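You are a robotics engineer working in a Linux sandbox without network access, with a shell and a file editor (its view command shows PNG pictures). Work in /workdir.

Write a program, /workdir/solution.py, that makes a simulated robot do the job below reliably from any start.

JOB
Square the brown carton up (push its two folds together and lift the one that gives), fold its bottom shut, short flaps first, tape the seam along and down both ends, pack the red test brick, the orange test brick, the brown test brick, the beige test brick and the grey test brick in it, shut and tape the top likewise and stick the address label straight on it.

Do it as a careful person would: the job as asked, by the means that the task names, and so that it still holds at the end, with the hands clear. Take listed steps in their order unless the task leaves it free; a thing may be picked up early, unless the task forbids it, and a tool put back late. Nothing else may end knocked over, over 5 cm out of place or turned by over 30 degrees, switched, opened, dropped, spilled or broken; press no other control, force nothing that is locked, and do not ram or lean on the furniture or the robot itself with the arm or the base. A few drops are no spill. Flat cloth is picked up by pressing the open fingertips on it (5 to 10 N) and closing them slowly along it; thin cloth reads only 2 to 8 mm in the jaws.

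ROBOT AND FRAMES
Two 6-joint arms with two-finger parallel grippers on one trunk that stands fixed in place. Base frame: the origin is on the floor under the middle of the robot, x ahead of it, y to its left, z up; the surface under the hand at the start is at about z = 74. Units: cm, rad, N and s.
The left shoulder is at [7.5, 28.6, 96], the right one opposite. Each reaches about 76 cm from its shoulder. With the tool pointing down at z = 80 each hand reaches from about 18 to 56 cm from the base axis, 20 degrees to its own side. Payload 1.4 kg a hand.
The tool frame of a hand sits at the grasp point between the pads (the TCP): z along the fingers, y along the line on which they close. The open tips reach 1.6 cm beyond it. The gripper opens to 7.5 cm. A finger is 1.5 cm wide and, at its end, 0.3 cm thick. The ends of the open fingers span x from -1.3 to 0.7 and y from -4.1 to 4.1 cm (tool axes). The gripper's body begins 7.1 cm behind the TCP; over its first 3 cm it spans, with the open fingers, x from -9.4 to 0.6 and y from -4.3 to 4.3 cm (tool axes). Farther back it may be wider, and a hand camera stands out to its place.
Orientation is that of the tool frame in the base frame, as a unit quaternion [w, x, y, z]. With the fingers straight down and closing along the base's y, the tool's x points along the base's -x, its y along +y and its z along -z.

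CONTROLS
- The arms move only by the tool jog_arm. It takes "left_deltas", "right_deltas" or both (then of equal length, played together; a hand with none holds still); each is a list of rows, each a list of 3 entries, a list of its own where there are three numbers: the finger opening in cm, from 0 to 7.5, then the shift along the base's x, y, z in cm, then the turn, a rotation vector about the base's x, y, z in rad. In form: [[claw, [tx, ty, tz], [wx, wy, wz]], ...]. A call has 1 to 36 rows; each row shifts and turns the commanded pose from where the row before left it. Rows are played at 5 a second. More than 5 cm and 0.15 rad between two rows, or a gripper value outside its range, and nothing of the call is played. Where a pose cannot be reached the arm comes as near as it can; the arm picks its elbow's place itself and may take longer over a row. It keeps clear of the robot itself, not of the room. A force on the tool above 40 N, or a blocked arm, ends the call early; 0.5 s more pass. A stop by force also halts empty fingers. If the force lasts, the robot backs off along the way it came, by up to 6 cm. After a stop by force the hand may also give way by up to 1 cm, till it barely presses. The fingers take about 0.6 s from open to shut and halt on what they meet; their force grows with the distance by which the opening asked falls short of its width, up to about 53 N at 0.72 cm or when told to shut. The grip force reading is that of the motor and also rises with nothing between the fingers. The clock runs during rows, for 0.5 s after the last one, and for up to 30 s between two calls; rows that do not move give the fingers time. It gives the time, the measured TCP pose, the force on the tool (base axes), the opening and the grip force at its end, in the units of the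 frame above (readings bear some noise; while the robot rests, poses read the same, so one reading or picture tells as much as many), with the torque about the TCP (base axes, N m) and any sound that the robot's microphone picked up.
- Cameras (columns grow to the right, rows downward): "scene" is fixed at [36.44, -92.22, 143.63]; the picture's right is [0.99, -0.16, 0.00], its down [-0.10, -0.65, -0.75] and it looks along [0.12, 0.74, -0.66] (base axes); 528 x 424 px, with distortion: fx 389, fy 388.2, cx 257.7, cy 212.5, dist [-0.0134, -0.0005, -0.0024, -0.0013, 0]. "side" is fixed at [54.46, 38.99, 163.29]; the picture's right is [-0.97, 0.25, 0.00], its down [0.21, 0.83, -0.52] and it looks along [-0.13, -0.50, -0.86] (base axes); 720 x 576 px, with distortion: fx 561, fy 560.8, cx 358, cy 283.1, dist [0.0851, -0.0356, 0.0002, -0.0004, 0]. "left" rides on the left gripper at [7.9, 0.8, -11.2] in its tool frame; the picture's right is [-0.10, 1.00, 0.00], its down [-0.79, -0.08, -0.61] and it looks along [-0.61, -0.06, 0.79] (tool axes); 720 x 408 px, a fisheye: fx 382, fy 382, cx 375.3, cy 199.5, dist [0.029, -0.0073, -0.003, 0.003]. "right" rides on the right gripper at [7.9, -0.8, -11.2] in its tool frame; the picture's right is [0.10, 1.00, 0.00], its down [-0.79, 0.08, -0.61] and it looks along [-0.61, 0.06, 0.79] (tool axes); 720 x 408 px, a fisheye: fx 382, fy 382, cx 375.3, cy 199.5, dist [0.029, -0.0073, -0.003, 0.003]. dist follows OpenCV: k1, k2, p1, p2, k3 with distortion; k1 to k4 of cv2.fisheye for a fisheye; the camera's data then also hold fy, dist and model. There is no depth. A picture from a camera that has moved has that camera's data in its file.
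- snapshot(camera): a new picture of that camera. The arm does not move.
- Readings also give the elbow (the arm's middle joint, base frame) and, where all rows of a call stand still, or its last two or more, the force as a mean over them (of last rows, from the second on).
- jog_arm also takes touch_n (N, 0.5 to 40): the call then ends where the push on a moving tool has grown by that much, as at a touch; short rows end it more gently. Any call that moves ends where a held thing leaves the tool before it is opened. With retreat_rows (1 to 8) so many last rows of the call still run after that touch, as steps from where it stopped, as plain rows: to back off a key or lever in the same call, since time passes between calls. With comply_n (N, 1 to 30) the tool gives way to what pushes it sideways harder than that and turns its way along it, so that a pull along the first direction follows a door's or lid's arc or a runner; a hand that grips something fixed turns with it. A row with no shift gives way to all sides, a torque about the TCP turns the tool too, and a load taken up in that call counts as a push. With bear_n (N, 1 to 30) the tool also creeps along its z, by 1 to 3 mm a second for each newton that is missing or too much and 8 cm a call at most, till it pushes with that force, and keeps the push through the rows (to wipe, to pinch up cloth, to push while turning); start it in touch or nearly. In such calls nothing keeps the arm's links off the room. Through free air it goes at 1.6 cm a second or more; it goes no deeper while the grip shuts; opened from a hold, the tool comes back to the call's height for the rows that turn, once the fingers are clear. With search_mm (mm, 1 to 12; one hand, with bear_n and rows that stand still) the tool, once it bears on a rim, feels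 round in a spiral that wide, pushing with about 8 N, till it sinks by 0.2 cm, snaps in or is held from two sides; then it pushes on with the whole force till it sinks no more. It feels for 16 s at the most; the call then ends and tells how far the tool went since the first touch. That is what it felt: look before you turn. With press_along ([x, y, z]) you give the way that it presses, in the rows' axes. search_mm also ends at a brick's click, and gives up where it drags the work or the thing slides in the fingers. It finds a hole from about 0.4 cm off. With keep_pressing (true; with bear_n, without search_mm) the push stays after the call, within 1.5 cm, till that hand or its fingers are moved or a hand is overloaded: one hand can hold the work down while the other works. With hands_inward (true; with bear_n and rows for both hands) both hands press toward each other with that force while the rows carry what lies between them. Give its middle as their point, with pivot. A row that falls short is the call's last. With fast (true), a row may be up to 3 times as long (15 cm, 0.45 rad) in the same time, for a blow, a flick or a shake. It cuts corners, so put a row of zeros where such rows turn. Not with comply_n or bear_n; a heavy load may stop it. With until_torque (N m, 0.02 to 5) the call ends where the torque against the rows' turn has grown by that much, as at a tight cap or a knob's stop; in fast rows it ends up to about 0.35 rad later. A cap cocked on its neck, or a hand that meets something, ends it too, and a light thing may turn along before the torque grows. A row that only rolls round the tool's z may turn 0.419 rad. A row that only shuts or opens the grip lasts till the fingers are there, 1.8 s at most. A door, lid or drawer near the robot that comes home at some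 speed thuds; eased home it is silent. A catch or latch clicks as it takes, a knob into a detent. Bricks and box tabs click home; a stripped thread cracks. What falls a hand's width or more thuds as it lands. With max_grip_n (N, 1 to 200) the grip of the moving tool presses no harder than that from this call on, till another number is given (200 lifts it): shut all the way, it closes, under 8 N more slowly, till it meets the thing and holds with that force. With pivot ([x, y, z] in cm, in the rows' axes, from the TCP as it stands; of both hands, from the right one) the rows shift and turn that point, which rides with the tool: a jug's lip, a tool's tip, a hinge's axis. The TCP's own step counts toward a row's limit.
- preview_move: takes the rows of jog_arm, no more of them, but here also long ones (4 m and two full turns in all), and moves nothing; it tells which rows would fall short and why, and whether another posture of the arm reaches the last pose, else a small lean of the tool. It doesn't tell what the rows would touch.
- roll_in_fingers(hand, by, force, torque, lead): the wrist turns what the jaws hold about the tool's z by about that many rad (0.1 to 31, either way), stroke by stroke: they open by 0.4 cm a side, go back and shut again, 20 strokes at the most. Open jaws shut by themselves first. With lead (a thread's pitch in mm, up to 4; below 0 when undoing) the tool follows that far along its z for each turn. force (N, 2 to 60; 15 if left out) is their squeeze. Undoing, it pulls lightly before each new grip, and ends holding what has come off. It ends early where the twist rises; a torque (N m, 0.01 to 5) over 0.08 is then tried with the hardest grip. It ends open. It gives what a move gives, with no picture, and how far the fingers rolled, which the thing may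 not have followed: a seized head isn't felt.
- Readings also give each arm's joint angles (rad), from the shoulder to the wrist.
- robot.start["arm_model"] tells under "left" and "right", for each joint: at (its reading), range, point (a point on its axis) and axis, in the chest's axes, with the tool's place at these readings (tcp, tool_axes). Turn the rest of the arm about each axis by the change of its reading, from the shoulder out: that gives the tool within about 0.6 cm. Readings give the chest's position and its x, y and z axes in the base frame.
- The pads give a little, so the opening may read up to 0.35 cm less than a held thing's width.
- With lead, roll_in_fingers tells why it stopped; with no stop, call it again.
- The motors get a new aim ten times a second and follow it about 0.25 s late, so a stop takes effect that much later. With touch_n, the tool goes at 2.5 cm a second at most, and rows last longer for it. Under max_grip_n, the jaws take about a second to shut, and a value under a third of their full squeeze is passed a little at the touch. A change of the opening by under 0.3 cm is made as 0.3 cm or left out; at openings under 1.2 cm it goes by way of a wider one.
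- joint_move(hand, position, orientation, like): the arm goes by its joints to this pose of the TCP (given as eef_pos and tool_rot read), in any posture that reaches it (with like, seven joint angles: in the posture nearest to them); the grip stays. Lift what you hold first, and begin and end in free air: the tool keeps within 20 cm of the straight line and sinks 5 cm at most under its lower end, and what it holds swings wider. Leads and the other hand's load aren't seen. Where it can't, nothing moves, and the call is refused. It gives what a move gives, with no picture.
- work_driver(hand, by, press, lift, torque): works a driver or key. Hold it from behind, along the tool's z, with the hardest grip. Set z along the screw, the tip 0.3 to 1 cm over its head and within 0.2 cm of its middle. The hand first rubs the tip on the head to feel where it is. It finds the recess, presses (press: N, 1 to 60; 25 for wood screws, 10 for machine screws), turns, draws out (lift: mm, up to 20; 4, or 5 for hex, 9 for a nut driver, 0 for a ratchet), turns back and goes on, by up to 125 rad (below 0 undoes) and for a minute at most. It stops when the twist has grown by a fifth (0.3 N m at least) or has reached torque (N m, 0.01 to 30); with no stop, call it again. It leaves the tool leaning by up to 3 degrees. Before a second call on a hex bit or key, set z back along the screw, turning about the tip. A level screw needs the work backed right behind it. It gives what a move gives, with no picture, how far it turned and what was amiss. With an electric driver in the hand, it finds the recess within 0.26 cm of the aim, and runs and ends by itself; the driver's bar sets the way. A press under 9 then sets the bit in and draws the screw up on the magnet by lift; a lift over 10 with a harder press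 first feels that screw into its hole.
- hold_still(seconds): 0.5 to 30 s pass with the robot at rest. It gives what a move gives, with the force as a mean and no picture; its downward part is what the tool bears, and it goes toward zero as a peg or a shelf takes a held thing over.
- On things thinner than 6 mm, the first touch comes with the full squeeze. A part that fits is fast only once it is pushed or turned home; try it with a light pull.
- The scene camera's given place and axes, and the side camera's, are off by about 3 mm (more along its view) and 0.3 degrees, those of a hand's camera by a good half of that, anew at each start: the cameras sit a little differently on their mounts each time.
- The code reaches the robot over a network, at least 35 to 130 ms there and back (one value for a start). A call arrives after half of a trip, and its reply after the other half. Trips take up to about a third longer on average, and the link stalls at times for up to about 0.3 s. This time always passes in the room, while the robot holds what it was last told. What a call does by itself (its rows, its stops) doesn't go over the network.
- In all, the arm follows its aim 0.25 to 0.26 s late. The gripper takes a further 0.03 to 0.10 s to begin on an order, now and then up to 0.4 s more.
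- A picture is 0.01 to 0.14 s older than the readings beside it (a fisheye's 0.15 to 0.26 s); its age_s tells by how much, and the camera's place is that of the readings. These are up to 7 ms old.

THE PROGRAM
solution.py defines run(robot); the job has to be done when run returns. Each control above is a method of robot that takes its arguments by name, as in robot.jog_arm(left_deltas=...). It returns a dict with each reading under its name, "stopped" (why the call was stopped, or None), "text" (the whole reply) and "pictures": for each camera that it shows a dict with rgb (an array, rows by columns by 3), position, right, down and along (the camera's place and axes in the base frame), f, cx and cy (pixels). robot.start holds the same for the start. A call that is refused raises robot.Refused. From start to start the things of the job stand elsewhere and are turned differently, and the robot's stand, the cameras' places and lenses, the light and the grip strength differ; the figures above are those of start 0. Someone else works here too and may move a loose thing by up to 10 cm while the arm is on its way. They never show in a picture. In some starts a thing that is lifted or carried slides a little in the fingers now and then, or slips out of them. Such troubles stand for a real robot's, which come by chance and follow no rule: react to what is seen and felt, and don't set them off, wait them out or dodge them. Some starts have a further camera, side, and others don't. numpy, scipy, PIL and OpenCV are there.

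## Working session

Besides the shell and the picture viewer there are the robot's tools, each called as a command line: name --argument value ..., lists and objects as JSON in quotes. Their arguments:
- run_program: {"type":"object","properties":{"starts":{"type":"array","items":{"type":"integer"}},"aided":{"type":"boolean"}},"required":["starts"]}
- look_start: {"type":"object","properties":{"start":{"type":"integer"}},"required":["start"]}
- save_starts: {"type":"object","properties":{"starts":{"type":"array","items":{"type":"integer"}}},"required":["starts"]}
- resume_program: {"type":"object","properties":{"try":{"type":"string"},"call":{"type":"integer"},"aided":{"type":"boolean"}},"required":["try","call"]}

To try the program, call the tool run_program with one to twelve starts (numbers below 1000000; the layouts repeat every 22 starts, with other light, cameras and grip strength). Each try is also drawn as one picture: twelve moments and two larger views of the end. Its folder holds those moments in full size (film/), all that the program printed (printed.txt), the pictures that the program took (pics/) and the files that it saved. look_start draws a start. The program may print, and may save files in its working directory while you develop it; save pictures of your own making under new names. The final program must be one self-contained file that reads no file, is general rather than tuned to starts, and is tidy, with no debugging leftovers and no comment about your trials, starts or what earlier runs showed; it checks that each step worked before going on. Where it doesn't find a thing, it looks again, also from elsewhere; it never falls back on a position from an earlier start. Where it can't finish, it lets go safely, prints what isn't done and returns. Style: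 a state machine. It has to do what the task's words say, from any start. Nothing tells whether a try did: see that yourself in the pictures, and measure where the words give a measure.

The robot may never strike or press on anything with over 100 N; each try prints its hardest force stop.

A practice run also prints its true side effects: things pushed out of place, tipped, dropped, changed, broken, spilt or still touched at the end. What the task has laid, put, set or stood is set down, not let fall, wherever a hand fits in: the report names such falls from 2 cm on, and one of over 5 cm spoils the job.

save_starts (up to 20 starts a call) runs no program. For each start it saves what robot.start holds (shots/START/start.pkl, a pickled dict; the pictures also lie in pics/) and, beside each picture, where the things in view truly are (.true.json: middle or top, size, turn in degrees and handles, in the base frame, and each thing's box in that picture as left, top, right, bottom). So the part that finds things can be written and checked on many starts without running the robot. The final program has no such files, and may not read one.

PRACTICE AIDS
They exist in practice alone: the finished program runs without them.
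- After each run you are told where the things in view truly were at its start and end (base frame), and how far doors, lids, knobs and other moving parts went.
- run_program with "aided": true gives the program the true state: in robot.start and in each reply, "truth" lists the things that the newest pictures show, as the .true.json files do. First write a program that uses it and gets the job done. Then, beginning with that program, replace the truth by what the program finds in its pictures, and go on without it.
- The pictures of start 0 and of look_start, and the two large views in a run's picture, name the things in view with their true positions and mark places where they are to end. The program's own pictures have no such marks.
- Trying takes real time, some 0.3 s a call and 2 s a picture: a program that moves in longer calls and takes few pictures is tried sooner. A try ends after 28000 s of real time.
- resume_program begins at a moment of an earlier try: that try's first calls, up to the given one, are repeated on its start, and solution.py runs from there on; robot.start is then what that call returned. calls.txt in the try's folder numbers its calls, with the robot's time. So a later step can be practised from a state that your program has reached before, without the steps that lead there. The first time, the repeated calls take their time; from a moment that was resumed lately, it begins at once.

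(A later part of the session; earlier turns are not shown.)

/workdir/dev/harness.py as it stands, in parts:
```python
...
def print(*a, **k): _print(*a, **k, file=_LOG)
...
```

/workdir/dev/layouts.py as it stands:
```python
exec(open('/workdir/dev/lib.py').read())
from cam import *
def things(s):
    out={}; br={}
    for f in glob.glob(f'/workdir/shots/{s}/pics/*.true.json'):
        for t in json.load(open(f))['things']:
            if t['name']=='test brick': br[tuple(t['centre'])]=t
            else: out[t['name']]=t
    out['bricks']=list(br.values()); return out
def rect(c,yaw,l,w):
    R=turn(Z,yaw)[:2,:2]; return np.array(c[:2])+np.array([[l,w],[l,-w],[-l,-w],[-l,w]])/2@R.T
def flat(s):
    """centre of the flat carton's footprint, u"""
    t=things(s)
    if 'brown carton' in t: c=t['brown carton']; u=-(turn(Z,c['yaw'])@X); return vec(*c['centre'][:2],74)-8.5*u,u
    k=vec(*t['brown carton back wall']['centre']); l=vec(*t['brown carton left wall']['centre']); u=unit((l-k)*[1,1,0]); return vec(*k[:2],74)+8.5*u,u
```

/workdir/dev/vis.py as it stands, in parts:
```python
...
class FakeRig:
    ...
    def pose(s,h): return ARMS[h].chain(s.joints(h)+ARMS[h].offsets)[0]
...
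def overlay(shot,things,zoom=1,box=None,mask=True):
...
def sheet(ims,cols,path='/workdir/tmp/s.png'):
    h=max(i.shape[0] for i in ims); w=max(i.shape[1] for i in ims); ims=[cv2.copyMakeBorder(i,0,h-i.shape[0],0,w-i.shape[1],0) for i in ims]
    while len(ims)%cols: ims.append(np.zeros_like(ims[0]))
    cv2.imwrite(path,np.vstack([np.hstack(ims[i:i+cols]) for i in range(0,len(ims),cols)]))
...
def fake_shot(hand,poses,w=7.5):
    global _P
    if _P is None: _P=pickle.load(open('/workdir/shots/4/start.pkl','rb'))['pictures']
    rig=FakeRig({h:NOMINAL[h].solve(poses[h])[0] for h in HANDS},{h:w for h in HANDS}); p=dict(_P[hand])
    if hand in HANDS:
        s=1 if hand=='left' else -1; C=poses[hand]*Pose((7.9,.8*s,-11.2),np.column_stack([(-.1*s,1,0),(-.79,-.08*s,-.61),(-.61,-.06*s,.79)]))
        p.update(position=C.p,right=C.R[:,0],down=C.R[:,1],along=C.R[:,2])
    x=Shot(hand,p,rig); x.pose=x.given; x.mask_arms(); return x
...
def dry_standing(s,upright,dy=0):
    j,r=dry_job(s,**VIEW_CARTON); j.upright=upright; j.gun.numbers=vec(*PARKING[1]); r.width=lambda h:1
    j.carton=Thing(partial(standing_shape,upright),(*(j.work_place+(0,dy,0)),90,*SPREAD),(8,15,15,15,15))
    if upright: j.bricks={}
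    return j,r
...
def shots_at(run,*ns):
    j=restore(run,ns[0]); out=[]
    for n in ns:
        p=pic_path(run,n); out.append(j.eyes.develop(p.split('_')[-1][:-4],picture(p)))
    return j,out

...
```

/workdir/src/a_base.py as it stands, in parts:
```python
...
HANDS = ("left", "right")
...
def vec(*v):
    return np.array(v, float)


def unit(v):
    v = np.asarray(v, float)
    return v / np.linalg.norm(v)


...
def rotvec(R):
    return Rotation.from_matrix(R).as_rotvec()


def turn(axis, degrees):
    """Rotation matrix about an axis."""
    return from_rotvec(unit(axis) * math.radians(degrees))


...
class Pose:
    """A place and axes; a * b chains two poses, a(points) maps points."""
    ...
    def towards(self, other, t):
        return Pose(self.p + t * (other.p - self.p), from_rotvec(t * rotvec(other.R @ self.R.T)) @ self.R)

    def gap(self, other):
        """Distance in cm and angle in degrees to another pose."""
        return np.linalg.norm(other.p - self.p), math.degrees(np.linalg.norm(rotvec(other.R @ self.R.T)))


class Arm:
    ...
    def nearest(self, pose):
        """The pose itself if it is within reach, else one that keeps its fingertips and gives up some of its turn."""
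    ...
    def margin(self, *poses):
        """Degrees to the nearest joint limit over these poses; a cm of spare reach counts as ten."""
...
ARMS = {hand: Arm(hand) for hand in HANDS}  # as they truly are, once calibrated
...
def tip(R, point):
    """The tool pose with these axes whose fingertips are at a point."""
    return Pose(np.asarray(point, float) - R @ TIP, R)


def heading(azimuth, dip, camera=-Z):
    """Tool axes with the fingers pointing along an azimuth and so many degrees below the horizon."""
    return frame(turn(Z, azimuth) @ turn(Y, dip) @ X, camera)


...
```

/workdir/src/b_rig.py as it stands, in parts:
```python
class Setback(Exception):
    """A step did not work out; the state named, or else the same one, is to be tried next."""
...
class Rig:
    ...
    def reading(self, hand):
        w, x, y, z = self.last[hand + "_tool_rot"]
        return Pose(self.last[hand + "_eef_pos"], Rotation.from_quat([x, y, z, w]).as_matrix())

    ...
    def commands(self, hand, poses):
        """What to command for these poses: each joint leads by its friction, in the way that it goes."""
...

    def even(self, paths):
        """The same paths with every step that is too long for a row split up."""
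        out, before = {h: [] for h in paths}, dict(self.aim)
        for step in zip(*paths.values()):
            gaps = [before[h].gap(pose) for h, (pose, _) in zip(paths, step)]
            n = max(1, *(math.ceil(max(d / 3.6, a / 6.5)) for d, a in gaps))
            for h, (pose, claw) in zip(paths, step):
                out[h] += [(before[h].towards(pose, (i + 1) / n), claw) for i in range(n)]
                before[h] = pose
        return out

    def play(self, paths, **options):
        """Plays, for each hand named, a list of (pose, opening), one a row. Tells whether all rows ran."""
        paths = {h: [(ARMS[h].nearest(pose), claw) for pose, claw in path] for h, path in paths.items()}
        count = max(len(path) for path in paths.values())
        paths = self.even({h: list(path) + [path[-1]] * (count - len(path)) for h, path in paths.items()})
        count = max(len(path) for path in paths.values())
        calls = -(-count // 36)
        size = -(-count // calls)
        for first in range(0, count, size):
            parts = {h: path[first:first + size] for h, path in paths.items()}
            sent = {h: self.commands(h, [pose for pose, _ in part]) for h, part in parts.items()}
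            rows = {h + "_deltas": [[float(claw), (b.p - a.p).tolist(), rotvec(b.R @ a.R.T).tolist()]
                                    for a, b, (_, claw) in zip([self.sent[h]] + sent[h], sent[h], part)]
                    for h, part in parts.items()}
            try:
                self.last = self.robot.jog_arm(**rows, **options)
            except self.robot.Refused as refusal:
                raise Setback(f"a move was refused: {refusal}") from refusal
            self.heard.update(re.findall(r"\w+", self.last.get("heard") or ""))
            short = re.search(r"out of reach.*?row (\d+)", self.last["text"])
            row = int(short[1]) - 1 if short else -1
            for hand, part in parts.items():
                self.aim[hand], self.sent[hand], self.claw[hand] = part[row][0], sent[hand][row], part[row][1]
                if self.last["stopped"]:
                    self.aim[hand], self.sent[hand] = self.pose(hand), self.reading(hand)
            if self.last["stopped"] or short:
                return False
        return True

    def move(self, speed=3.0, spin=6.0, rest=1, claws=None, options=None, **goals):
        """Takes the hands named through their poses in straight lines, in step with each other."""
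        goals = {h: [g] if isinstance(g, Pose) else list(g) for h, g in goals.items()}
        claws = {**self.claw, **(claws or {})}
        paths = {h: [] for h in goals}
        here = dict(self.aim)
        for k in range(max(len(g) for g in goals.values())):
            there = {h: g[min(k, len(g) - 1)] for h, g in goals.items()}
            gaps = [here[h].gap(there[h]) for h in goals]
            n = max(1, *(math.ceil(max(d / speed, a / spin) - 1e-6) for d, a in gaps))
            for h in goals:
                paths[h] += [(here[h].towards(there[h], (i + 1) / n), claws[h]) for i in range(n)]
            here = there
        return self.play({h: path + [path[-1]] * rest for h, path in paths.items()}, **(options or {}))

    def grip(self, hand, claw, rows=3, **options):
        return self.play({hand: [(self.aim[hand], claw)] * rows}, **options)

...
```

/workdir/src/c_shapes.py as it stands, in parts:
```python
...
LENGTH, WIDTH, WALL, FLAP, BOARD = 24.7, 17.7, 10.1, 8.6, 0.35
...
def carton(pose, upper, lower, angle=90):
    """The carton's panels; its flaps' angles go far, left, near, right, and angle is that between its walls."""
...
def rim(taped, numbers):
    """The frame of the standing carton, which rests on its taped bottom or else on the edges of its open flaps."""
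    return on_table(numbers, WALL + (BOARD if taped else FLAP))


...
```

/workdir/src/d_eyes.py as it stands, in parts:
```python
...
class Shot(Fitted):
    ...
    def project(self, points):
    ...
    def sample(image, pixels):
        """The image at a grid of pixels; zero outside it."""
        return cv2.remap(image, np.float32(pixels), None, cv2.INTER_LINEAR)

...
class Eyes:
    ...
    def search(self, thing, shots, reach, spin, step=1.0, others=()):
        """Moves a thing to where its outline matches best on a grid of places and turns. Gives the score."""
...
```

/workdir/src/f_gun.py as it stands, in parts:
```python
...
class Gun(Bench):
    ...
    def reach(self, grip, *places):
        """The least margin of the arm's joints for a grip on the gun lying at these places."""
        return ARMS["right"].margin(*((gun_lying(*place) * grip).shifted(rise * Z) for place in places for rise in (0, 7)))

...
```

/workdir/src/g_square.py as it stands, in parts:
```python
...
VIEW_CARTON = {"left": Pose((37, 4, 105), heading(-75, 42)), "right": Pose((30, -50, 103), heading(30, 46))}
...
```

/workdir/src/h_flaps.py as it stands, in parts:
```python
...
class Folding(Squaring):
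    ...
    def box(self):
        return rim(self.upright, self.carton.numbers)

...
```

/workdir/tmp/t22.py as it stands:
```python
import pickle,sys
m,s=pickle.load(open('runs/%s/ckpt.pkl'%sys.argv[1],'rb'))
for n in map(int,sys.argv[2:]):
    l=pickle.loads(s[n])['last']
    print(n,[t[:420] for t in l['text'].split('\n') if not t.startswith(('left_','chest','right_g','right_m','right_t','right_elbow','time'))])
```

```bash
cd /workdir; cat src/d_eyes.py
```

```text
class Fitted:
    """Counts the outline points that the latest fit had in view, and those that lay on an edge."""

    seen = matched = 0

    def sure(self, count, share=0.55):
        return self.matched >= count and self.matched >= share * self.seen


class Thing(Fitted):
    """Something in the pictures: shape(numbers) lists its prisms with their poses, and x, y and yaw come first."""

    def __init__(self, shape, numbers, spread=(), hinges=()):
        self.shape, self.numbers = shape, np.array(numbers, float)
        self.hinges = hinges  # which of the numbers are angles of folds, to be found anywhere between open and shut
        self.spread = np.r_[np.tile((10, 10, 30), len(numbers) > len(spread)), spread]
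        self.expected = self.numbers.copy()

    def parts(self):
        return self.shape(self.numbers)


class Shot(Fitted):
    """A picture in terms of brightness and colour ratios, with the camera that took it and what the arms hide."""

    def __init__(self, name, picture, rig):
        self.name, self.picture = name, picture
        self.given = Pose(picture["position"], np.column_stack([picture[k] for k in ("right", "down", "along")]))
        self.joints = {h: rig.joints(h) for h in HANDS}
        self.widths = {h: rig.width(h) for h in HANDS}
        self.wobble = np.zeros(6)
        logs = np.log(cv2.GaussianBlur(np.float32(picture["rgb"]), (0, 0), 0.7) + 8)
        self.features = np.dstack([logs.mean(2), logs[..., 0] - logs[..., 1], logs[..., 1] - logs[..., 2]])
        self.pose = self.free = None
        self.maps = {}

    def place(self, error, wobble):
        """Where the camera truly was, given its calibration and this picture's own small error."""
        pose = self.given
        if self.name in HANDS:
            arm, joints = Arm(self.name, error[6:]), self.joints[self.name]
            pose = arm.chain(joints + arm.offsets)[0] * NOMINAL[self.name].chain(joints)[0].inv() * pose
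        return pose * nudge(error[:6] + wobble)

    def project(self, points):
        local = (np.asarray(points, np.float32) - np.float32(self.pose.p)) @ np.float32(self.pose.R)
        x, y, z = np.moveaxis(local, -1, 0)
        lens = self.picture
        k = [float(v) for v in lens.get("dist", np.zeros(5))]
        if lens.get("model") == "fisheye":
            r = np.hypot(x, y) + 1e-9
            t = np.minimum(np.arctan2(r, z), 1.5)
            s = t * t
            gain = t * (1 + s * (k[0] + s * (k[1] + s * (k[2] + s * k[3])))) / r
            x, y = x * gain, y * gain
        else:
            z = np.maximum(z, 0.9 * np.hypot(x, y) + 1e-6)
            x, y = x / z, y / z
            s = x * x + y * y
            gain = 1 + s * (k[0] + s * (k[1] + s * k[4]))
            x, y = (x * gain + 2 * k[2] * x * y + k[3] * (s + 2 * x * x), y * gain + k[2] * (s + 2 * y * y) + 2 * k[3] * x * y)
        return np.float32(np.stack([lens["f"] * x + lens["cx"], lens.get("fy", lens["f"]) * y + lens["cy"]], -1) - 0.5)

    def scale(self, points):
        """Pixels per cm at these points."""
        return self.picture["f"] / np.linalg.norm(np.asarray(points) - self.pose.p, axis=-1)

    @staticmethod
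    def sample(image, pixels):
        """The image at a grid of pixels; zero outside it."""
        return cv2.remap(image, np.float32(pixels), None, cv2.INTER_LINEAR)

    def mask_arms(self):
        free = np.ones(self.features.shape[:2], np.float32)
        for hand, arm in ARMS.items():
            balls = arm_balls(hand, arm.chain(self.joints[hand] + arm.offsets)[0], self.widths[hand])
            own = hand == self.name
            balls = balls[self.pose.inv()(balls[:, :3])[:, 2] > (2 if own else 0)]
            radii = (balls[:, 3] + (0.35 if own else 1.0)) * self.scale(balls[:, :3])
            for (u, v), radius in zip(self.project(balls[:, :3]), radii):
                cv2.circle(free, (int(u), int(v)), int(radius), 0, -1)
        free[:2], free[-2:], free[:, :2], free[:, -2:] = 0, 0, 0, 0
        self.free = free

    def table_colour(self):
        spots = self.project(np.dstack([*np.mgrid[34:70:1.5, -70:40:1.5], np.full((24, 74), TABLE)]))
        values = self.sample(self.features, spots)[self.sample(self.free, spots) > 0.99]
        warmth = values[:, 1] + values[:, 2]
        return np.median(values[warmth < np.quantile(warmth, 0.35)], 0)

    def like(self, colour):
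        if colour not in self.maps:
            self.maps[colour] = np.float32(likeness(self.features, colour))
        return self.maps[colour]

    def outline(self, parts, others=()):
        """For each prism, the points in view at which its colour ends: its index, points in its frame, ways out."""
        eye = self.pose.p
        found = [prism.contour(pose.inv()(eye)) for pose, prism in parts]
        owner = np.concatenate([np.full(len(points), i) for i, (points, _) in enumerate(found)])
        local = np.vstack([points for points, _ in found])
        points = np.vstack([pose(points) for (pose, _), (points, _) in zip(parts, found)])
        out = np.vstack([out @ pose.R.T for (pose, _), (_, out) in zip(parts, found)])
        colours = np.array([prism.colour for _, prism in parts])[owner]
        near = 1 - 0.4 / np.linalg.norm(points - eye, axis=1)
        keep = np.ones(len(points), bool)
        for i, (pose, prism) in enumerate([*parts, *others]):
            back = pose.inv()
            beside = prism.hit(back(eye), back(points + 0.25 * out))
            keep &= np.where((colours == prism.colour) & (i < len(parts)), np.isinf(beside), beside > near) | (owner == i)
            keep &= (prism.hit(back(eye), back(points)) > near) | (owner == i) | (colours == "hole")
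        return owner[keep], local[keep], points[keep], out[keep]

    def edges(self, parts, others, reach):
        """Looks across the outline, within reach cm, for the step from each prism's colour to another.

        Gives the points (prism's index, own frame), the normals in the picture, the offsets found and their weights."""
        owner, local, points, out = self.outline(parts, others)
        pixels = self.project(points)
        normals = self.project(points + 0.2 * out) - pixels
        normals /= np.maximum(np.linalg.norm(normals, axis=1), 1e-6)[:, None]
        keep = self.sample(self.free, pixels[None])[0] > 0.99 if len(pixels) else np.zeros(0, bool)
        owner, local, points, pixels, normals = (a[keep] for a in (owner, local, points, pixels, normals))
        if not len(owner):
            return None
        span = np.maximum(reach * self.scale(points), 2.0)
        steps = np.arange(-math.ceil(span.max()) - 3, math.ceil(span.max()) + 3.1, 0.5)
        lines = pixels[:, None] + steps[:, None] * normals[:, None]
        profile, free = self.sample(self.features, lines), self.sample(self.free, lines) > 0.99
        like = np.zeros(free.shape)
        for i in np.unique(owner):
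            like[owner == i] = likeness(profile[owner == i], parts[i][1].colour)
        change = np.linalg.norm((profile[:, 7:-3] - profile[:, 3:-7]) * (0.5, 1, 1), axis=2)
        inside, outside = np.maximum(like[:, :-10], like[:, 2:-8]), like[:, 10:]
        quality = np.sqrt(np.minimum(change, 1) * inside * (1 - 0.85 * outside)) * free[:, :-10] * free[:, 10:]
        peaks = change >= np.maximum(np.roll(change, 1, 1), np.roll(change, -1, 1))
        best = (quality * peaks * np.exp(-0.5 * (steps[5:-5] / span[:, None]) ** 2))[:, 1:-1].argmax(1) + 1
        rows = np.arange(len(best))
        before, at, after = (change[rows, best + k] for k in (-1, 0, 1))
        offsets = steps[5:-5][best] + np.clip(0.25 * (before - after) / (before - 2 * at + after - 1e-6), -0.5, 0.5)
        return owner, local, normals, offsets, np.clip((quality[rows, best] - 0.12) / 0.15, 0, 1)

    def probes(self, parts, depth, others=()):
        """Pairs of points just within and just outside the outline, by colour."""
        owner, _, points, out = self.outline(parts, others)
        colours = np.array([prism.colour for _, prism in parts])[owner]
        depths = np.where(colours == "hole", 0.6, depth)[:, None]
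        return {c: ((points - depths * out)[colours == c], (points + depths * out)[colours == c]) for c in set(colours)}

    def agreement(self, probes, shifts):
        """How well the probes match the picture, for each of many shifts of them."""
        total = np.zeros(len(shifts))
        for colour, pair in probes.items():
            inner, outer = (self.project(np.float32(p[::2]) + np.float32(shifts)[:, None]) for p in pair)
            free = self.sample(self.free, inner) * self.sample(self.free, outer)
            total += (free * (self.sample(self.like(colour), inner) - self.sample(self.like(colour), outer) - 0.2)).sum(1)
        return total


class Eyes:
    """Takes pictures, finds things in them, and calibrates the cameras and the arms' joints against each other."""

    FIXED = vec(0.25, 0.25, 0.4, 0.25, 0.25, 0.25)  # how far off a camera may sit, in cm and degrees
    RIDING = np.r_[0.15, 0.15, 0.2, 0.15, 0.15, 0.15, 0.6, 0.6, 0.6, 4, 2.5, 2.5, 0.6, 0.6, 0.6]  # then the arm's own errors
    WOBBLE = vec(0.15, 0.15, 0.15, 0.25, 0.25, 0.25)

    def __init__(self, robot, rig):
        self.robot, self.rig = robot, rig
        self.fixed = [name for name in robot.start["pictures"] if name not in HANDS]
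        self.errors = {name: np.zeros(15 if name in HANDS else 6) for name in (*self.fixed, *HANDS)}
        self.tints = {}

    def shoot(self, *names):
        return [self.develop(name, self.robot.snapshot(camera=name)["pictures"][name]) for name in names]

    def develop(self, name, picture):
        shot = Shot(name, picture, self.rig)
        shot.pose = shot.place(self.errors[name], shot.wobble)
        shot.mask_arms()
        if name not in self.tints:
            self.tints[name] = shot.table_colour()
        shot.features -= self.tints[name]
        return shot

    def search(self, thing, shots, reach, spin, step=1.0, others=()):
        """Moves a thing to where its outline matches best on a grid of places and turns. Gives the score."""
        along = np.arange(-reach, reach + 1e-6, step)
        shifts = np.array([(x, y, 0) for x in along for y in along])
        size = np.ptp(np.vstack([pose(prism.corners) for pose, prism in thing.parts()]), axis=0).max()
        best = (-np.inf,)
        for yaw in np.linspace(-spin, spin, 2 * math.ceil(math.radians(spin) * size / 2 / step / 1.3) + 1):
            numbers = thing.numbers.copy()
            numbers[2] += yaw
            parts = thing.shape(numbers)
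            scores = sum(shot.agreement(shot.probes(parts, 0.3 + step / 2, others), shifts) for shot in shots)
            numbers[:2] += shifts[scores.argmax(), :2]
            if scores.max() > best[0]:
                best = (scores.max(), numbers)
        thing.numbers = best[1]
        return best[0]

    def unfold(self, thing, shots, others=()):
        """Turns each of a thing's folds to the angle at which its outline matches best."""
        shifts = np.array([(x, y, 0) for x in (-0.7, 0, 0.7) for y in (-0.7, 0, 0.7)])

        def score(index, angle):
            parts = thing.shape(np.where(np.arange(len(thing.numbers)) == index, angle, thing.numbers))
            total = sum(shot.agreement(shot.probes(parts, 0.8, others), shifts) for shot in shots).max()
            return total - min(abs(angle - thing.expected[index]) / 5, 4)

        for index in thing.hinges:
            thing.numbers[index] = thing.expected[index] = max((thing.numbers[index], *range(2, 99, 6)), key=partial(score, index))

    def fit(self, things, shots, reaches=(1.2, 0.8, 0.5, 0.3, 0.3), calibrate=(), loose=1.0, others=(), moving=True):
        """Adjusts things, each picture's own error and the cameras named till the outlines lie on the edges seen."""
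        blocks = [(t.numbers, t.expected, t.spread if moving else t.spread * 1e-4) for t in things]
        blocks += [(s.wobble, 0, self.WOBBLE * (loose if s.name in HANDS else 0.3)) for s in shots]
        blocks += [(self.errors[name], 0, self.RIDING if name in HANDS else self.FIXED) for name in calibrate]
        ends = np.cumsum([len(block[0]) for block in blocks])
        slots = [slice(end - len(block[0]), end) for end, block in zip(ends, blocks)]
        for reach in reaches:
            shapes = [[t.shape(t.numbers + d) for d in 0.05 * np.eye(len(t.numbers) + 1, len(t.numbers), -1)] for t in things]
            rows, offsets, weights, sigmas, whose = [], [], [], [], []
            for j, shot in enumerate(shots):
                error = self.errors[shot.name]
                shot.pose = shot.place(error, shot.wobble)
                cameras = [(slots[len(things) + j], [shot.pose * nudge(d) for d in 0.05 * np.eye(6)])]
                if shot.name in calibrate:
                    cameras += [(slots[len(things) + len(shots) + calibrate.index(shot.name)],
                                 [shot.place(error + d, shot.wobble) for d in 0.05 * np.eye(len(error))])]
                for i, variants in enumerate(shapes):
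                    rest = [part for k, v in enumerate(shapes) if k != i for part in v[0]]
                    found = shot.edges(variants[0], [*rest, *others], reach)
                    if found is None:
                        continue
                    owner, local, normals, offset, weight = found
                    points, *moved = (np.einsum("nij,nj->ni", np.array([pose.R for pose, _ in parts])[owner], local)
                                      + np.array([pose.p for pose, _ in parts])[owner] for parts in variants)
                    pixels = shot.project(points)
                    slope = np.stack([((shot.project(points + 0.1 * d) - pixels) * normals).sum(1) / 0.1 for d in np.eye(3)], 1)
                    row = np.zeros((len(points), ends[-1]))
                    for slot, places in [(slots[i], moved)] + [(s, [(shot.pose * p.inv())(points) for p in poses]) for s, poses in cameras]:
                        row[:, slot] = np.stack([((place - points) * slope).sum(1) / 0.05 for place in places], 1)
                    rows.append(row)
                    offsets.append(offset)
                    weights.append(weight)
                    sigmas.append(np.hypot(0.6, 0.1 * shot.scale(points)))
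                    whose.append(np.full((len(points), 2), (i, j)))
            for item in (*things, *shots):
                item.seen = item.matched = 0
            if not rows:
                return
            rows, (offsets, weights, sigmas, whose) = np.vstack(rows), map(np.concatenate, (offsets, weights, sigmas, whose))
            prior = 1 / np.concatenate([block[2] for block in blocks]) ** 2
            pull = np.concatenate([block[1] - block[0] for block in blocks])
            step = np.zeros(ends[-1])
            for slack in (1 + 3 * reach, 1 + 2 * reach, 1 + reach, 1.3):
                w = weights / sigmas ** 2 / (1 + ((offsets - rows @ step) / sigmas / slack) ** 2) ** 2
                step = np.linalg.solve(rows.T @ (rows * w[:, None]) + np.diag(prior), rows.T @ (w * offsets) + prior * pull)
            for (values, _, _), slot in zip(blocks, slots):
                values += step[slot]
            good = (weights > 0.3) & (np.abs(offsets - rows @ step) < 2.2 * sigmas)
            for column, items in zip(whose.T, (things, shots)):
                for i, item in enumerate(items):
                    item.seen, item.matched = int((column == i).sum()), int(good[column == i].sum())
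        for shot in shots:
            shot.pose = shot.place(self.errors[shot.name], shot.wobble)

    def spots(self, colour, shots, region, height, size, count):
        """The likeliest places of a patch of colour, about size cm wide, at a height over a region of the table."""
        grid = np.mgrid[region[0]:region[1]:0.5, region[2]:region[3]:0.5]
        points = np.dstack([*grid, np.full(grid.shape[1:], height)])
        free = [shot.sample(shot.free, shot.project(points)) for shot in shots]
        votes = sum(f * shot.sample(shot.like(colour), shot.project(points)) for f, shot in zip(free, shots)) / (sum(free) + 0.3)
        votes = cv2.GaussianBlur(votes, (0, 0), size * 0.7) - 0.6 * cv2.GaussianBlur(votes, (0, 0), size * 2.5)
        peaks = np.argwhere((votes == cv2.dilate(votes, np.ones((7, 7)))) & (votes > 0.06))
        return [points[i, j, :2] for i, j in sorted(peaks, key=lambda p: -votes[p[0], p[1]])[:count]]

    def best(self, candidates, shots, reach, spin, step=1.0, others=(), unfold=True):
        """Of several guesses at a thing, the one that the pictures bear out best, fitted to them."""
        if not candidates:
            return None
        thing = max(candidates, key=lambda t: self.search(t, shots, reach, spin, step, others))
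        if thing.hinges and unfold:
            self.unfold(thing, shots, others)
            self.search(thing, shots, 1.5, 3, 0.75, others)
        thing.expected[:3] = thing.numbers[:3]
        self.fit([thing], shots, others=others)
        return thing

    def refind(self, thing, shots, count, others=(), wide=12, unfold=True):
        """Fits a thing to new pictures, near where it was or else farther off. Tells whether it was found."""
        before, fits = thing.numbers.copy(), []
        for reach, spin, step in ((1.5, 6, 0.75), (wide, 5 * wide, 1.0)):
            thing.numbers, thing.expected = before.copy(), before.copy()
            self.best([thing], shots, reach, spin, step, others, unfold)
            if thing.sure(count, 0.75):
                return True
            if thing.sure(count):
                fits.append((thing.matched, thing.numbers))
        thing.numbers = max(fits, key=lambda fit: fit[0])[1] if fits else before
        return bool(fits)

    def align(self, shot, things):
        """Finds where a hand's camera, not yet calibrated, stood towards things whose places are known."""
        parts = [part for thing in things for part in thing.parts()]
        along = np.arange(-6, 6.1, 0.75)
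        shifts = np.array([(x, y, 0) for x in along for y in along])
        start, best = shot.place(self.errors[shot.name], np.zeros(6)), (-np.inf,)
        centre = np.r_[(start.p + start.R[:, 2] * 25)[:2], TABLE]
        for angle, rise in itertools.product((-5, 0, 5), (-2, 0, 2)):
            shot.pose = start.turned(turn(Z, angle), centre).shifted(rise * Z)
            scores = shot.agreement(shot.probes(parts, 0.8), shifts)
            if scores.max() > best[0]:
                best = (scores.max(), shot.pose.shifted(-shifts[scores.argmax()]))
        change = start.inv() * best[1]
        shot.wobble = np.r_[change.p, np.degrees(rotvec(change.R))]
        self.fit(things, [shot], (2.0, 1.5, 1.2, 0.8), loose=25, moving=False)

    def calibrate(self, things, shots):
        """Works out the errors of the cameras and arms from pictures of things that the fixed cameras have found."""
        for shot in shots:
            if shot.name in HANDS:
                self.align(shot, things)
        self.fit(things, shots, (1.0, 0.6, 0.4), loose=25)
        good = [shot for shot in shots if shot.name not in HANDS or shot.sure(60, 0.6)]
        self.fit(things, good, (0.5, 0.5), calibrate=tuple(self.errors))
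        for shot in shots:
            shot.wobble[:] = 0
        self.fit(things, shots, (1.0, 0.6, 0.4, 0.3), calibrate=tuple(self.errors))
        for hand in HANDS:
            self.rig.calibrate(hand, self.errors[hand][6:])
        for shot in shots:
            shot.mask_arms()
        return all(sum(shot.name == hand and shot.sure(60, 0.65) for shot in shots) >= 3 for hand in HANDS)
```

```bash
cd /workdir; cat > tmp/t55.py <<'E'
exec(open('/workdir/dev/vis.py').read())
run='073_start203'
j,shots=shots_at(run,357,358,359)
j.carton.numbers[:]=[45.6,-33.5,31.1,88.3,90,90,90,90]
ims=[]
for sh in shots:
    im=overlay(sh,[],zoom=1)
    for side in (-1,1):
        for h in (-1.3,-2.3,-3.3):
            for v in (-6,-4.5,-1.2,1.2,4.5,6):
                u=sh.project(j.box((v,side*LENGTH/2,h)))
                cv2.circle(im,(int(u[0]),int(u[1])),1,(0,255,0),-1)
    ims.append(im)
sheet(ims,2)
E
python3 tmp/t55.py
```

```text
(no output)
```

View /workdir/tmp/s.png

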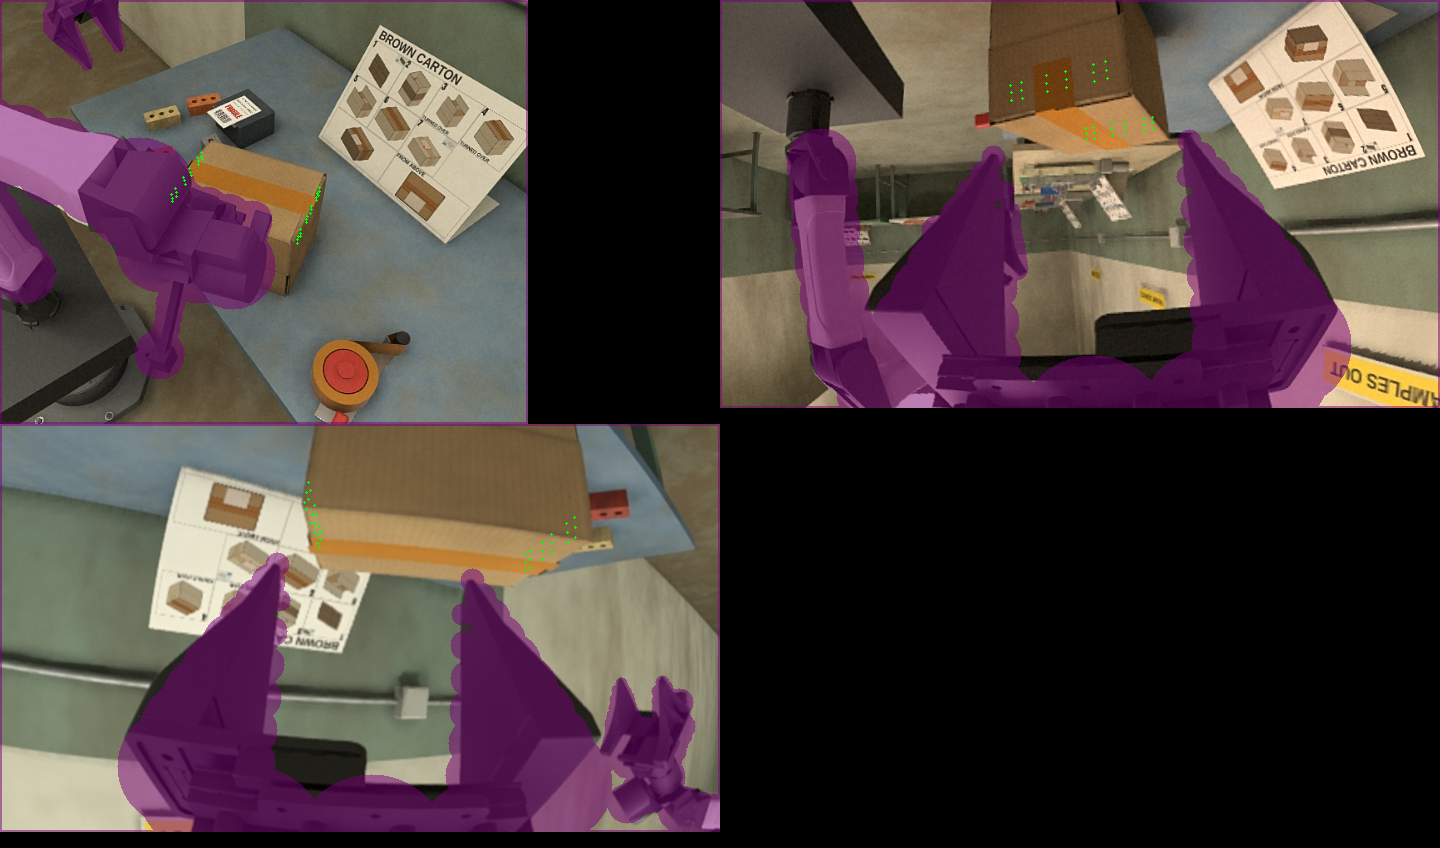

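```bash
cd /workdir; grep -n "^#39[678] \|#39[67] roll\|^#44[89] \|#449 roll\|^#25[123] " runs/073_start203/log.txt | cut -c1-420; python3 tmp/t22.py 073_start203 252 397 449 | cut -c1-700; cat dev/harness.py | head -120
```

```text
98:#252 t558 jog r p[ 59.5 -54.7 105.2] F[-7.  8. -6.] w2.18 right hand out of reach, approached as far as the arm can: row 7 (row 7: the arm is stretched; short by 0.7 cm and 0.017 rad)
248:#396 t891 jog r p[ 56.6 -51.9 109.5] F[-1. -1. -7.] w2.18 right hand out of reach, approached as far as the arm can: row 6 (row 6: the arm can't take that pose from this posture; short by 0.5 cm and 0.0 rad) // heard: rip // stops so far: 1
249:   #396 roll [-13.6  -0.5 107. ] -> [ -0.8 -12.9  -1.1] rips 2 true [ -0.4 -14.3  -1.4] h 105 axis [0. 0.] F [-2.  0. -7.] box [0.2 0.1] 1 left [-0.4 10.4 -1.1]
250:#397 t894 jog r p[ 58.6 -55.7 109.1] F[ 1. -1. -2.] w2.18 stops so far: 1
253:#398 t895 jog l p[ 39.5 -24.9  94.1] F[ 2. -1. -0.] w5.47 heard: snap // stops so far: 1 // stopped in row 6 (left hand): the held thing left the tool; the commanded pose is now the measured one
304:#448 t1002 jog r p[ 56.8 -52.4 108.9] F[-1.  0. -6.] w2.18 right hand out of reach, approached as far as the arm can: row 4 (row 4: the arm can't take that pose from this posture; short by 0.4 cm and 0.0 rad) // stops so far: 1
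306:#449 t1004 jog r p[ 58.6 -56.1 108.5] F[-5.  6. -6.] w2.18 heard: snap // stops so far: 1
252 ['right_eef_pos: [59.47, -54.66, 105.19]', 'right_wrist_force: [-7.4, 7.9, -5.8]', 'right_joint angles: [-0.695, 1.072, 0.0, 0.377, 0.836, 0.314, -0.414]', 'right hand out of reach, approached as far as the arm can: row 7 (row 7: the arm is stretched; short by 0.7 cm and 0.017 rad)', "right joints allow a turn about the tool's z of: [0.0, -1.571]"]
397 ['right_eef_pos: [58.59, -55.72, 109.14]', 'right_wrist_force: [1.1, -1.0, -2.2]', 'right_joint angles: [-0.721, 1.002, 0.0, 0.403, 0.747, 0.318, -0.257]', "right joints allow a turn about the tool's z of: [0.0, -1.745]", 'stops so far: 1']
449 ['right_eef_pos: [58.6, -56.13, 108.51]', 'right_wrist_force: [-5.4, 6.3, -5.7]', 'right_joint angles: [-0.724, 0.97, 0.0, 0.48, 0.705, 0.344, -0.243]', "right joints allow a turn about the tool's z of: [0.0, -1.745]", 'heard: snap', 'stops so far: 1']


# ---------------------------------------------------------------- dev harness
import pickle as _pk, os as _os, glob as _glob, time as _time, sys as _sys
np.set_printoptions(precision=2, suppress=True, linewidth=200)
_LOG = open('log.txt', 'w', buffering=1)
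_print = print
def print(*a, **k): _print(*a, **k, file=_LOG)
_STD = ('time:', 'left_', 'right_', 'chest ', 'right joints', 'left joints', 'taken')


class Spy:
    def __init__(self, robot):
        self._r = robot; self.start = robot.start; self.Refused = robot.Refused; self.n = 0; self.truth = robot.start.get('truth'); self.verbose = True; self.hist = []; self.rig = None; self.extra = {}

    def __getattr__(self, name):
        f = getattr(self._r, name)

        def call(**kw):
            self.flush()
            r = f(**kw)
            self.n += 1
            if r.get('truth') is not None: self.truth = r['truth']
            self.pending = self.n
            if name not in ('snapshot', 'preview_move'):
                notes = [l for l in r['text'].split('\n') if l.strip() and not l.startswith(_STD)]
                if self.verbose or notes or r['stopped']:
                    hs = [h for h in HANDS if h + '_deltas' in kw or kw.get('hand') == h] or HANDS
                    print('#%d t%.0f %s' % (self.n, r['time'], name[:3]), ' | '.join('%s p%s F%s w%.2f' % (h[0], np.round(r[h + '_eef_pos'], 1), np.round(r.get(h + '_mean force', r[h + '_wrist_force']), 0), r[h + '_grip_width']) for h in hs), ' // '.join(notes).replace('the force on the tool changed by as much as was asked','TOUCH').replace("; the commanded pose now lies on the row's line, as far along as the tool got",' (aim on line)')[:400])
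            elif name == 'preview_move':
                print('#%d preview' % self.n, r['text'][:500])
            return r
        return call

    pending = None
    snap = staticmethod(lambda: None)

    def flush(self):
        if self.pending and self.rig is not None:
            n = self.pending; self.pending = None; self.snap()
            self.saved[n] = _pk.dumps(dict(aim={h: (self.rig.aim[h].p, self.rig.aim[h].R) for h in HANDS}, sent={h: (self.rig.sent[h].p, self.rig.sent[h].R) for h in HANDS}, drag=self.rig.drag, claw=self.rig.claw, extra=self.extra, last={k: v for k, v in self.rig.last.items() if k not in ('pictures', 'truth', 'arm_model')}))

    def dump(self):
        self.flush()
        _pk.dump((self.model, self.saved), open('ckpt.pkl', 'wb'))


def boot(robot):
    spy = Spy(robot); spy.saved = {}
    global RESUME
    if isinstance(RESUME, list):
        def miss(r):
            last = _pk.loads(_pk.load(open('/workdir/runs/%s/ckpt.pkl' % r[0], 'rb'))[1][r[1]])['last']
            return sum(np.abs(np.array(last[k]) - robot.start[k]).sum() for k in ('left_eef_pos', 'right_eef_pos', 'time'))
        RESUME = min(RESUME, key=miss) if robot.start['time'] > 0 else None
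    spy.which = RESUME
    if RESUME:
        spy.model, saved = _pk.load(open('/workdir/runs/%s/ckpt.pkl' % RESUME[0], 'rb'))
        spy.n = RESUME[1]; spy.saved = {k: v for k, v in saved.items() if k <= spy.n}
        st = _pk.loads(saved[spy.n]); spy.extra = st['extra']
        rig = Rig(spy); rig.aim = {h: Pose(*st['aim'][h]) for h in HANDS}; rig.claw = st['claw']; rig.sent = {h: Pose(*st.get('sent', st['aim'])[h]) for h in HANDS}; rig.drag = st.get('drag', rig.drag)
        if 'left_eef_pos' not in rig.last: rig.last = st['last']
    else:
        spy.model = {k: robot.start[k] for k in ('arm_model', 'chest position')}
        rig = Rig(spy)
    spy.rig = rig
    return spy, rig


def T(spy, name):
    th = spy.truth['things'] if isinstance(spy.truth, dict) else spy.truth
    return [t for t in th if t['name'] == name]


def report(spy, tag='', cams=()):
    seen = {}
    for c in cams:
        spy.snapshot(camera=c)
        for t in (spy.truth['things'] if isinstance(spy.truth, dict) else spy.truth or []): seen[t['name']] = t
    if not cams:
        for t in (spy.truth['things'] if isinstance(spy.truth, dict) else spy.truth or []): seen[t['name']] = t
    out = []
    for n, t in sorted(seen.items()):
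        if 'now' in t and abs(t['now']) > 2.5 and n.split()[2:] not in (['back', 'wall'], ['right', 'wall']): out.append('%s %.0f' % (''.join(w[0] if w != 'back' else 'k' for w in n.split()[2:]), t['now']))
    for n in ('brown carton', 'red tape gun'):
        if n in seen: t = seen[n]; out.append('%s %s yaw %s tilt %s' % (n[-6:], t['centre'], t.get('yaw'), t.get('tilt')))
    print('   TRUE', tag, '; '.join(out))
    return seen


def run(robot):
    spy, rig = boot(robot)
    try:
        experiment(spy, rig)
    except Exception:
        import traceback; print('CRASH', '\n'.join(l[:200] for l in traceback.format_exc().split('\n') if not l.strip().startswith(('~', '^'))))
    finally:
        spy.dump()
```

```bash
cd /workdir; cp -r src tmp/src_ctx15; grep -n "touch_n\|\.stopped\|\"stopped\"\|rig.play(\|options=" src/*.py | cut -c1-170; cat > tmp/t56.py <<'E'
exec(open('/workdir/dev/vis.py').read())
j,r=dry_standing(4,False)
res=[]
places=[(44.5+dx,y+dy,28+da) for y in (-26,-32) for dx,dy,da in ((0,0,0),(-3,-1,-9),(2,-2,6))]
for v in (-12,-8,-4):
  for u in (-20,-24,-28):
    for h in (4,8):
      for az in (30,45,60):
        for dip in (45,55,65):
          for roll in (-30,0,30):
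            worst=99; vis=1; face=1
            for up in (False,True):
              for pl in places:
                box=rim(up,vec(*pl,90,90,90,90,90)); P=box*tip(heading(az,dip)@turn(Z,roll),(v,u,h))
                worst=min(worst,ARMS['right'].margin(P))
                if worst<6: break
            if worst<6: continue
            box=rim(False,vec(*places[0],90,90,90,90,90)); P=box*tip(heading(az,dip)@turn(Z,roll),(v,u,h))
            sh=fake_shot('right',{'right':P,'left':VIEW_CARTON['left']})
            pts=box(np.array([[(a,-LENGTH/2+b,c) for a in np.arange(-8,8.1,1)] for c in (0,-2,-5) for b in (0,)]))
            vis=(sh.sample(sh.free,sh.project(pts))>.99).mean(); face=unit(sh.pose.p-pts[1,8])@box.R@-Y
            res.append((round(vis,2),round(face,2),round(worst),v,u,h,az,dip,roll))
res.sort(key=lambda x:(-x[0],-min(x[1],.6),-x[2]))
for x in res[:15]: print(x)
E
python3 tmp/t56.py
```

```text
src/b_rig.py:95:                if self.last["stopped"]:
src/b_rig.py:97:            if self.last["stopped"] or short:
src/b_rig.py:101:    def move(self, speed=3.0, spin=6.0, rest=1, claws=None, options=None, **goals):
src/h_flaps.py:254:        rig.play({"right": [(self.astride(height, push), claw) for height, push, claw in (*steps, *steps[-1:] * 5)]})
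```

```bash
cd /workdir; cat > tmp/t56.py <<'E'
exec(open('/workdir/dev/vis.py').read())
j,r=dry_standing(4,False)
res=[]
places=[(44.5+dx,y+dy,28+da) for y in (-26,-32) for dx,dy,da in ((0,0,0),(-3,-1,-9),(2,-2,6))]
boxes=[rim(up,vec(*pl,90,90,90,90,90)) for up in (False,True) for pl in places]
grid=np.array([[(a,-LENGTH/2,c) for a in (-6,-4.5,-1.2,0,1.2,4.5,6)] for c in (-1,-3.5)])
mount=Pose((7.9,-.8,-11.2),np.column_stack([(.1,1,0),(-.79,.08,-.61),(-.61,.06,.79)]))
base=fake_shot('right',VIEW_CARTON); own=base.free.copy()
cands=[]
for x in (30,34,38,42,46):
 for y in (-52,-56,-60,-64):
  for z in (94,98,102):
   for az in (20,35,50,65):
    for dip in (35,45,55,65):
     for roll in (-45,-20,0,20,45):
      P=Pose((x,y,z),heading(az,dip)@turn(Z,roll)); m=ARMS['right'].margin(P)
      if m<8: continue
      C=P*mount
      face=min(unit(C.p-b((0,-LENGTH/2,-2)))@b.R@-Y for b in boxes)
      if face<.3: continue
      base.pose=C
      vis=np.mean([(base.sample(own,base.project(b(grid)))>.99).all() for b in boxes])
      cands.append((round(vis,2),round(face,2),round(m),x,y,z,az,dip,roll))
cands.sort(key=lambda x:(-x[0],-min(x[1],.5),-x[2]))
for x in cands[:15]: print(x)
E
python3 tmp/t56.py
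```

```text
(np.float64(1.0), np.float64(0.33), 34, 46, -64, 98, 20, 35, -20)
(np.float64(1.0), np.float64(0.32), 24, 46, -64, 102, 20, 35, -20)
(np.float64(0.75), np.float64(0.33), 22, 46, -64, 98, 20, 45, -20)
(np.float64(0.67), np.float64(0.36), 12, 46, -60, 98, 35, 35, -20)
(np.float64(0.67), np.float64(0.33), 8, 46, -52, 94, 50, 45, -20)
(np.float64(0.67), np.float64(0.32), 12, 46, -52, 94, 50, 55, -20)
(np.float64(0.67), np.float64(0.31), 18, 46, -60, 94, 35, 35, 0)
(np.float64(0.58), np.float64(0.32), 18, 46, -60, 102, 20, 35, -45)
(np.float64(0.58), np.float64(0.31), 23, 46, -56, 94, 35, 35, -20)
(np.float64(0.58), np.float64(0.3), 25, 46, -56, 94, 35, 45, -20)
(np.float64(0.58), np.float64(0.3), 13, 46, -60, 94, 35, 45, 0)
(np.float64(0.58), np.float64(0.3), 12, 46, -52, 94, 50, 65, -20)
(np.float64(0.5), np.float64(0.38), 17, 46, -60, 94, 35, 35, -20)
(np.float64(0.5), np.float64(0.38), 13, 46, -64, 102, 20, 35, -45)
(np.float64(0.5), np.float64(0.35), 37, 46, -64, 94, 20, 35, -20)
```

```bash
cd /workdir; sed -i 's/for x in (30,34,38,42,46)/for x in (48,52,56)/; s/for y in (-52,-56,-60,-64)/for y in (-56,-60,-64)/; s/for az in (20,35,50,65)/for az in (10,20,30,40)/; s/for dip in (35,45,55,65)/for dip in (25,35,45)/; s/for roll in (-45,-20,0,20,45)/for roll in (-30,-20,-10,0)/' tmp/t56.py; python3 tmp/t56.py | sed 's/np.float64//g'
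```

```text
((0.92), (0.45), 10, 48, -64, 102, 30, 25, -30)
((0.92), (0.42), 15, 48, -64, 94, 30, 35, -10)
((0.92), (0.38), 16, 48, -60, 102, 30, 35, -30)
((0.83), (0.52), 12, 52, -56, 98, 40, 25, -30)
((0.83), (0.47), 14, 48, -64, 98, 30, 25, -30)
((0.83), (0.44), 19, 48, -64, 98, 30, 25, -20)
((0.83), (0.43), 24, 48, -64, 94, 30, 25, -10)
((0.83), (0.42), 21, 48, -60, 98, 30, 25, -30)
((0.83), (0.38), 26, 48, -64, 102, 20, 35, -30)
((0.83), (0.37), 24, 48, -60, 98, 30, 35, -20)
((0.83), (0.37), 17, 48, -64, 98, 20, 45, -20)
((0.83), (0.35), 30, 48, -60, 98, 20, 25, -30)
((0.83), (0.35), 26, 48, -56, 98, 30, 25, -30)
((0.83), (0.32), 36, 48, -60, 102, 20, 35, -30)
((0.75), (0.47), 12, 52, -56, 98, 40, 35, -20)
```

```bash
cd /workdir; python3 - <<'E'
import re
p='src/b_rig.py'; s=open(p).read()
a=s.index('    def even(self, paths):'); b=s.index('    def move(self, speed')
new='''    def even(self, paths):
        """The same paths, of one length and with every step that is too long for a row split up."""
        out, before = {h: [] for h in paths}, dict(self.aim)
        for k in range(max(map(len, paths.values()))):
            step = {h: path[min(k, len(path) - 1)] for h, path in paths.items()}
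            gaps = [before[h].gap(pose) for h, (pose, _) in step.items()]
            n = max(1, *(math.ceil(max(d / 3.6, a / 6.5)) for d, a in gaps))
            for h, (pose, claw) in step.items():
                out[h] += [(before[h].towards(pose, (i + 1) / n), claw) for i in range(n)]
                before[h] = pose
        return out

    def jog(self, paths):
        """One call with these rows. Gives the number of rows that were played."""
        sent = {h: self.commands(h, [pose for pose, _ in path]) for h, path in paths.items()}
        rows = {h + "_deltas": [[float(claw), (b.p - a.p).tolist(), rotvec(b.R @ a.R.T).tolist()]
                                for a, b, (_, claw) in zip([self.sent[h]] + sent[h], sent[h], path)] for h, path in paths.items()}
        try:
            self.last = self.robot.jog_arm(**rows)
        except self.robot.Refused as refusal:
            raise Setback(f"a move was refused: {refusal}") from refusal
        self.heard.update(re.findall(r"\\w+", self.last.get("heard") or ""))
        ended = re.search(r"(?:out of reach.*?|stopped in )row (\\d+)", self.last["text"])
        played = min(int(ended[1]) if ended else np.inf, *map(len, paths.values()))
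        for hand, path in paths.items():
            (self.aim[hand], self.claw[hand]), self.sent[hand] = path[played - 1], sent[hand][played - 1]
        return played

    def play(self, paths):
        """Plays, for each hand named, a list of (pose, opening), one a row. Tells whether all rows ran.

        It goes on after a row that falls just short, and after a stop because open fingers have lost touch with something.
        Such a stop takes the push off both hands, which is then built up again."""
        paths = self.even({h: [(ARMS[h].nearest(pose), claw) for pose, claw in path] for h, path in paths.items()})
        for _ in range(12):
            count = max(map(len, paths.values()))
            size = -(-count // -(-count // 36))
            played = self.jog({h: path[:size] for h, path in paths.items()})
            paths = {h: path[played:] for h, path in paths.items()}
            short = re.search(r"\\(row \\d+: (.*?); short by ([\\d.]+) cm", self.last["text"])
            if self.last["stopped"]:
                paths = {h: [(self.aim[h], self.claw[h]), *paths.get(h, [])] for h in HANDS}
                self.aim, self.sent = {h: self.pose(h) for h in HANDS}, {h: self.reading(h) for h in HANDS}
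                parted = re.search(r"(left|right) hand\\): the held thing left", self.last["text"])
                if not parted or self.claw[parted[1]] == 0:
                    return False
                paths = self.even(paths)
            elif "out of reach" in self.last["text"] and (not short or "meet" in short[1] or float(short[2]) > 1):
                return False
            elif played == count:
                return True
        return False

'''
s=s[:a]+new+s[b:]
s=s.replace("def move(self, speed=3.0, spin=6.0, rest=1, claws=None, options=None, **goals):","def move(self, speed=3.0, spin=6.0, rest=1, claws=None, **goals):")
s=s.replace("for h, path in paths.items()}, **(options or {}))","for h, path in paths.items()})")
s=s.replace("""    def grip(self, hand, claw, rows=3, **options):
        return self.play({hand: [(self.aim[hand], claw)] * rows}, **options)""","""    def grip(self, hand, claw, rows=3):
        return self.play({hand: [(self.aim[hand], claw)] * rows})""")
open(p,'w').write(s)
E
grep -n "max_grip\|rig.grip(.*=" src/*.py | cut -c1-160; cat dev/dry.py | head -60; grep -h -o "(row [0-9]*: [^)]*)[^)]*)\?" runs/07*/log.txt | sed -E 's/[0-9.]+/N/g' | sort | uniq -c | sort -rn | head; grep -h -o "stopped in row.*" runs/0[5-7]*/log.txt | sed -E 's/[0-9.]+/N/g' | cut -c1-150 | sort | uniq -c | sort -rn | head
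```

```text
exec(open('/workdir/dev/lib.py').read())
def bdist(a,b): return (np.linalg.norm(a[:,None,:3]-b[None,:,:3],axis=2)-a[:,None,3]-b[None,:,3]).min()
class Dry(Rig):
    """Plays paths on paper: least joint margin and hand-hand gap per note."""
    def __init__(self,left=None,right=None):
        self.aim={'left':left or Pose((40,22,102),heading(-60,30)),'right':right or Pose((33,-48,103),heading(0,45))}; self.claw={h:0 for h in HANDS}; self.reset(); self.heard=Counter(); self.last={'text':'','stopped':None}; self.rows=0
    def reset(self): self.m={h:99 for h in HANDS}; self.gap=99; self.room=99
    job=None
    def pose(self,h): return self.aim[h]
    def width(self,h): return self.claw[h]
    def wait(self,s): self.rows+=5*s
    def settle(self,**k): pass
    def play(self,paths,**o):
        n=max(len(p) for p in paths.values()); paths=self.even({h:list(p)+[p[-1]]*(n-len(p)) for h,p in paths.items()}); n=max(len(p) for p in paths.values()); self.rows+=n+3
        for i in range(n):
            for h,p in paths.items(): self.aim[h],self.claw[h]=p[i]; self.m[h]=min(self.m[h],ARMS[h].margin(p[i][0]))
            if i%2==0 or i==n-1:
                b=[arm_balls(h,self.aim[h],self.claw[h]) for h in HANDS]; self.gap=min(self.gap,bdist(*b))
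                if self.job: self.room=min(self.room,clearance(np.vstack(b),self.job.obstacles()+ROOM[1:]))
        return True
    def note(self,tag,cams=(),quiet=False,plain=False,state=None,roller=False):
        if quiet or state: return
        self.out.append('%s %d/%d/%.0f'%(tag[:80 if tag[:3] in ('tra','way','pas','pac','lab') else 7],self.m['left'],self.m['right'],self.gap)+(' ROOM%.0f'%self.room if self.room<2 else '')); self.reset()
    out=[]
def dry(**k):
    r=Dry(**k); r.out=[]; j=Job.__new__(Job); j.rig=r; j.note=r.note; j.loads={h:[] for h in HANDS}; j.gun_grip=None; j.upright=False; j.packed={}; j.holding=False; j.seams=0; j.tries=0; j.visits=Counter(); j.failures=Counter(); return j,r
     11 (row N: the arm would meet the other arm; short by N cm and N rad)
      7 (row N: joint N at its end (N is at the shoulder); short by N cm and N rad)
      5 (row N: the arm would meet the other arm; short by N cm and N rad) // heard: rip
      4 (row N: the arm would meet the other arm; short by N cm and N rad) // heard: rip, rip
      2 (row N: the arm would meet the other arm; short by N cm and N rad) // the right forearm leant on something, up to N N // stops so far: N
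      2 (row N: the arm is stretched; short by N cm and N rad) // stops so far: N
      2 (row N: the arm can't take that pose from this posture; short by N cm and N rad)
      1 (row N: the arm would meet the other arm; short by N cm and N rad) // the left forearm leant on something, up to N N // stops so far: N
      1 (row N: the arm would meet the other arm; short by N cm and N rad) // heard: rip, rip, rip
      1 (row N: the arm is stretched; short by N cm and N rad) // the right forearm leant on something, up to N N // stops so far: N
     30 stopped in row N (left hand): the arm was blocked (hand on something outside); the commanded pose is now the measured one
     17 stopped in row N (left hand): the held thing left the tool; the commanded pose is now the measured one
      9 stopped in row N (left hand): the force on the tool passed its limit at N N (the readings are from after the stop); the commanded pose is now the meas
      4 stopped in row N (right hand): the force on the tool passed its limit at N N (the readings are from after the stop); the commanded pose is now the mea
      4 stopped in row N (right hand): the arm was blocked (hand on something outside); the commanded pose is now the measured one
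      3 stopped in row N (right hand): the arm was blocked; the commanded pose is now the measured one
      3 stopped in row N (left hand): the arm was blocked; the commanded pose is now the measured one
```

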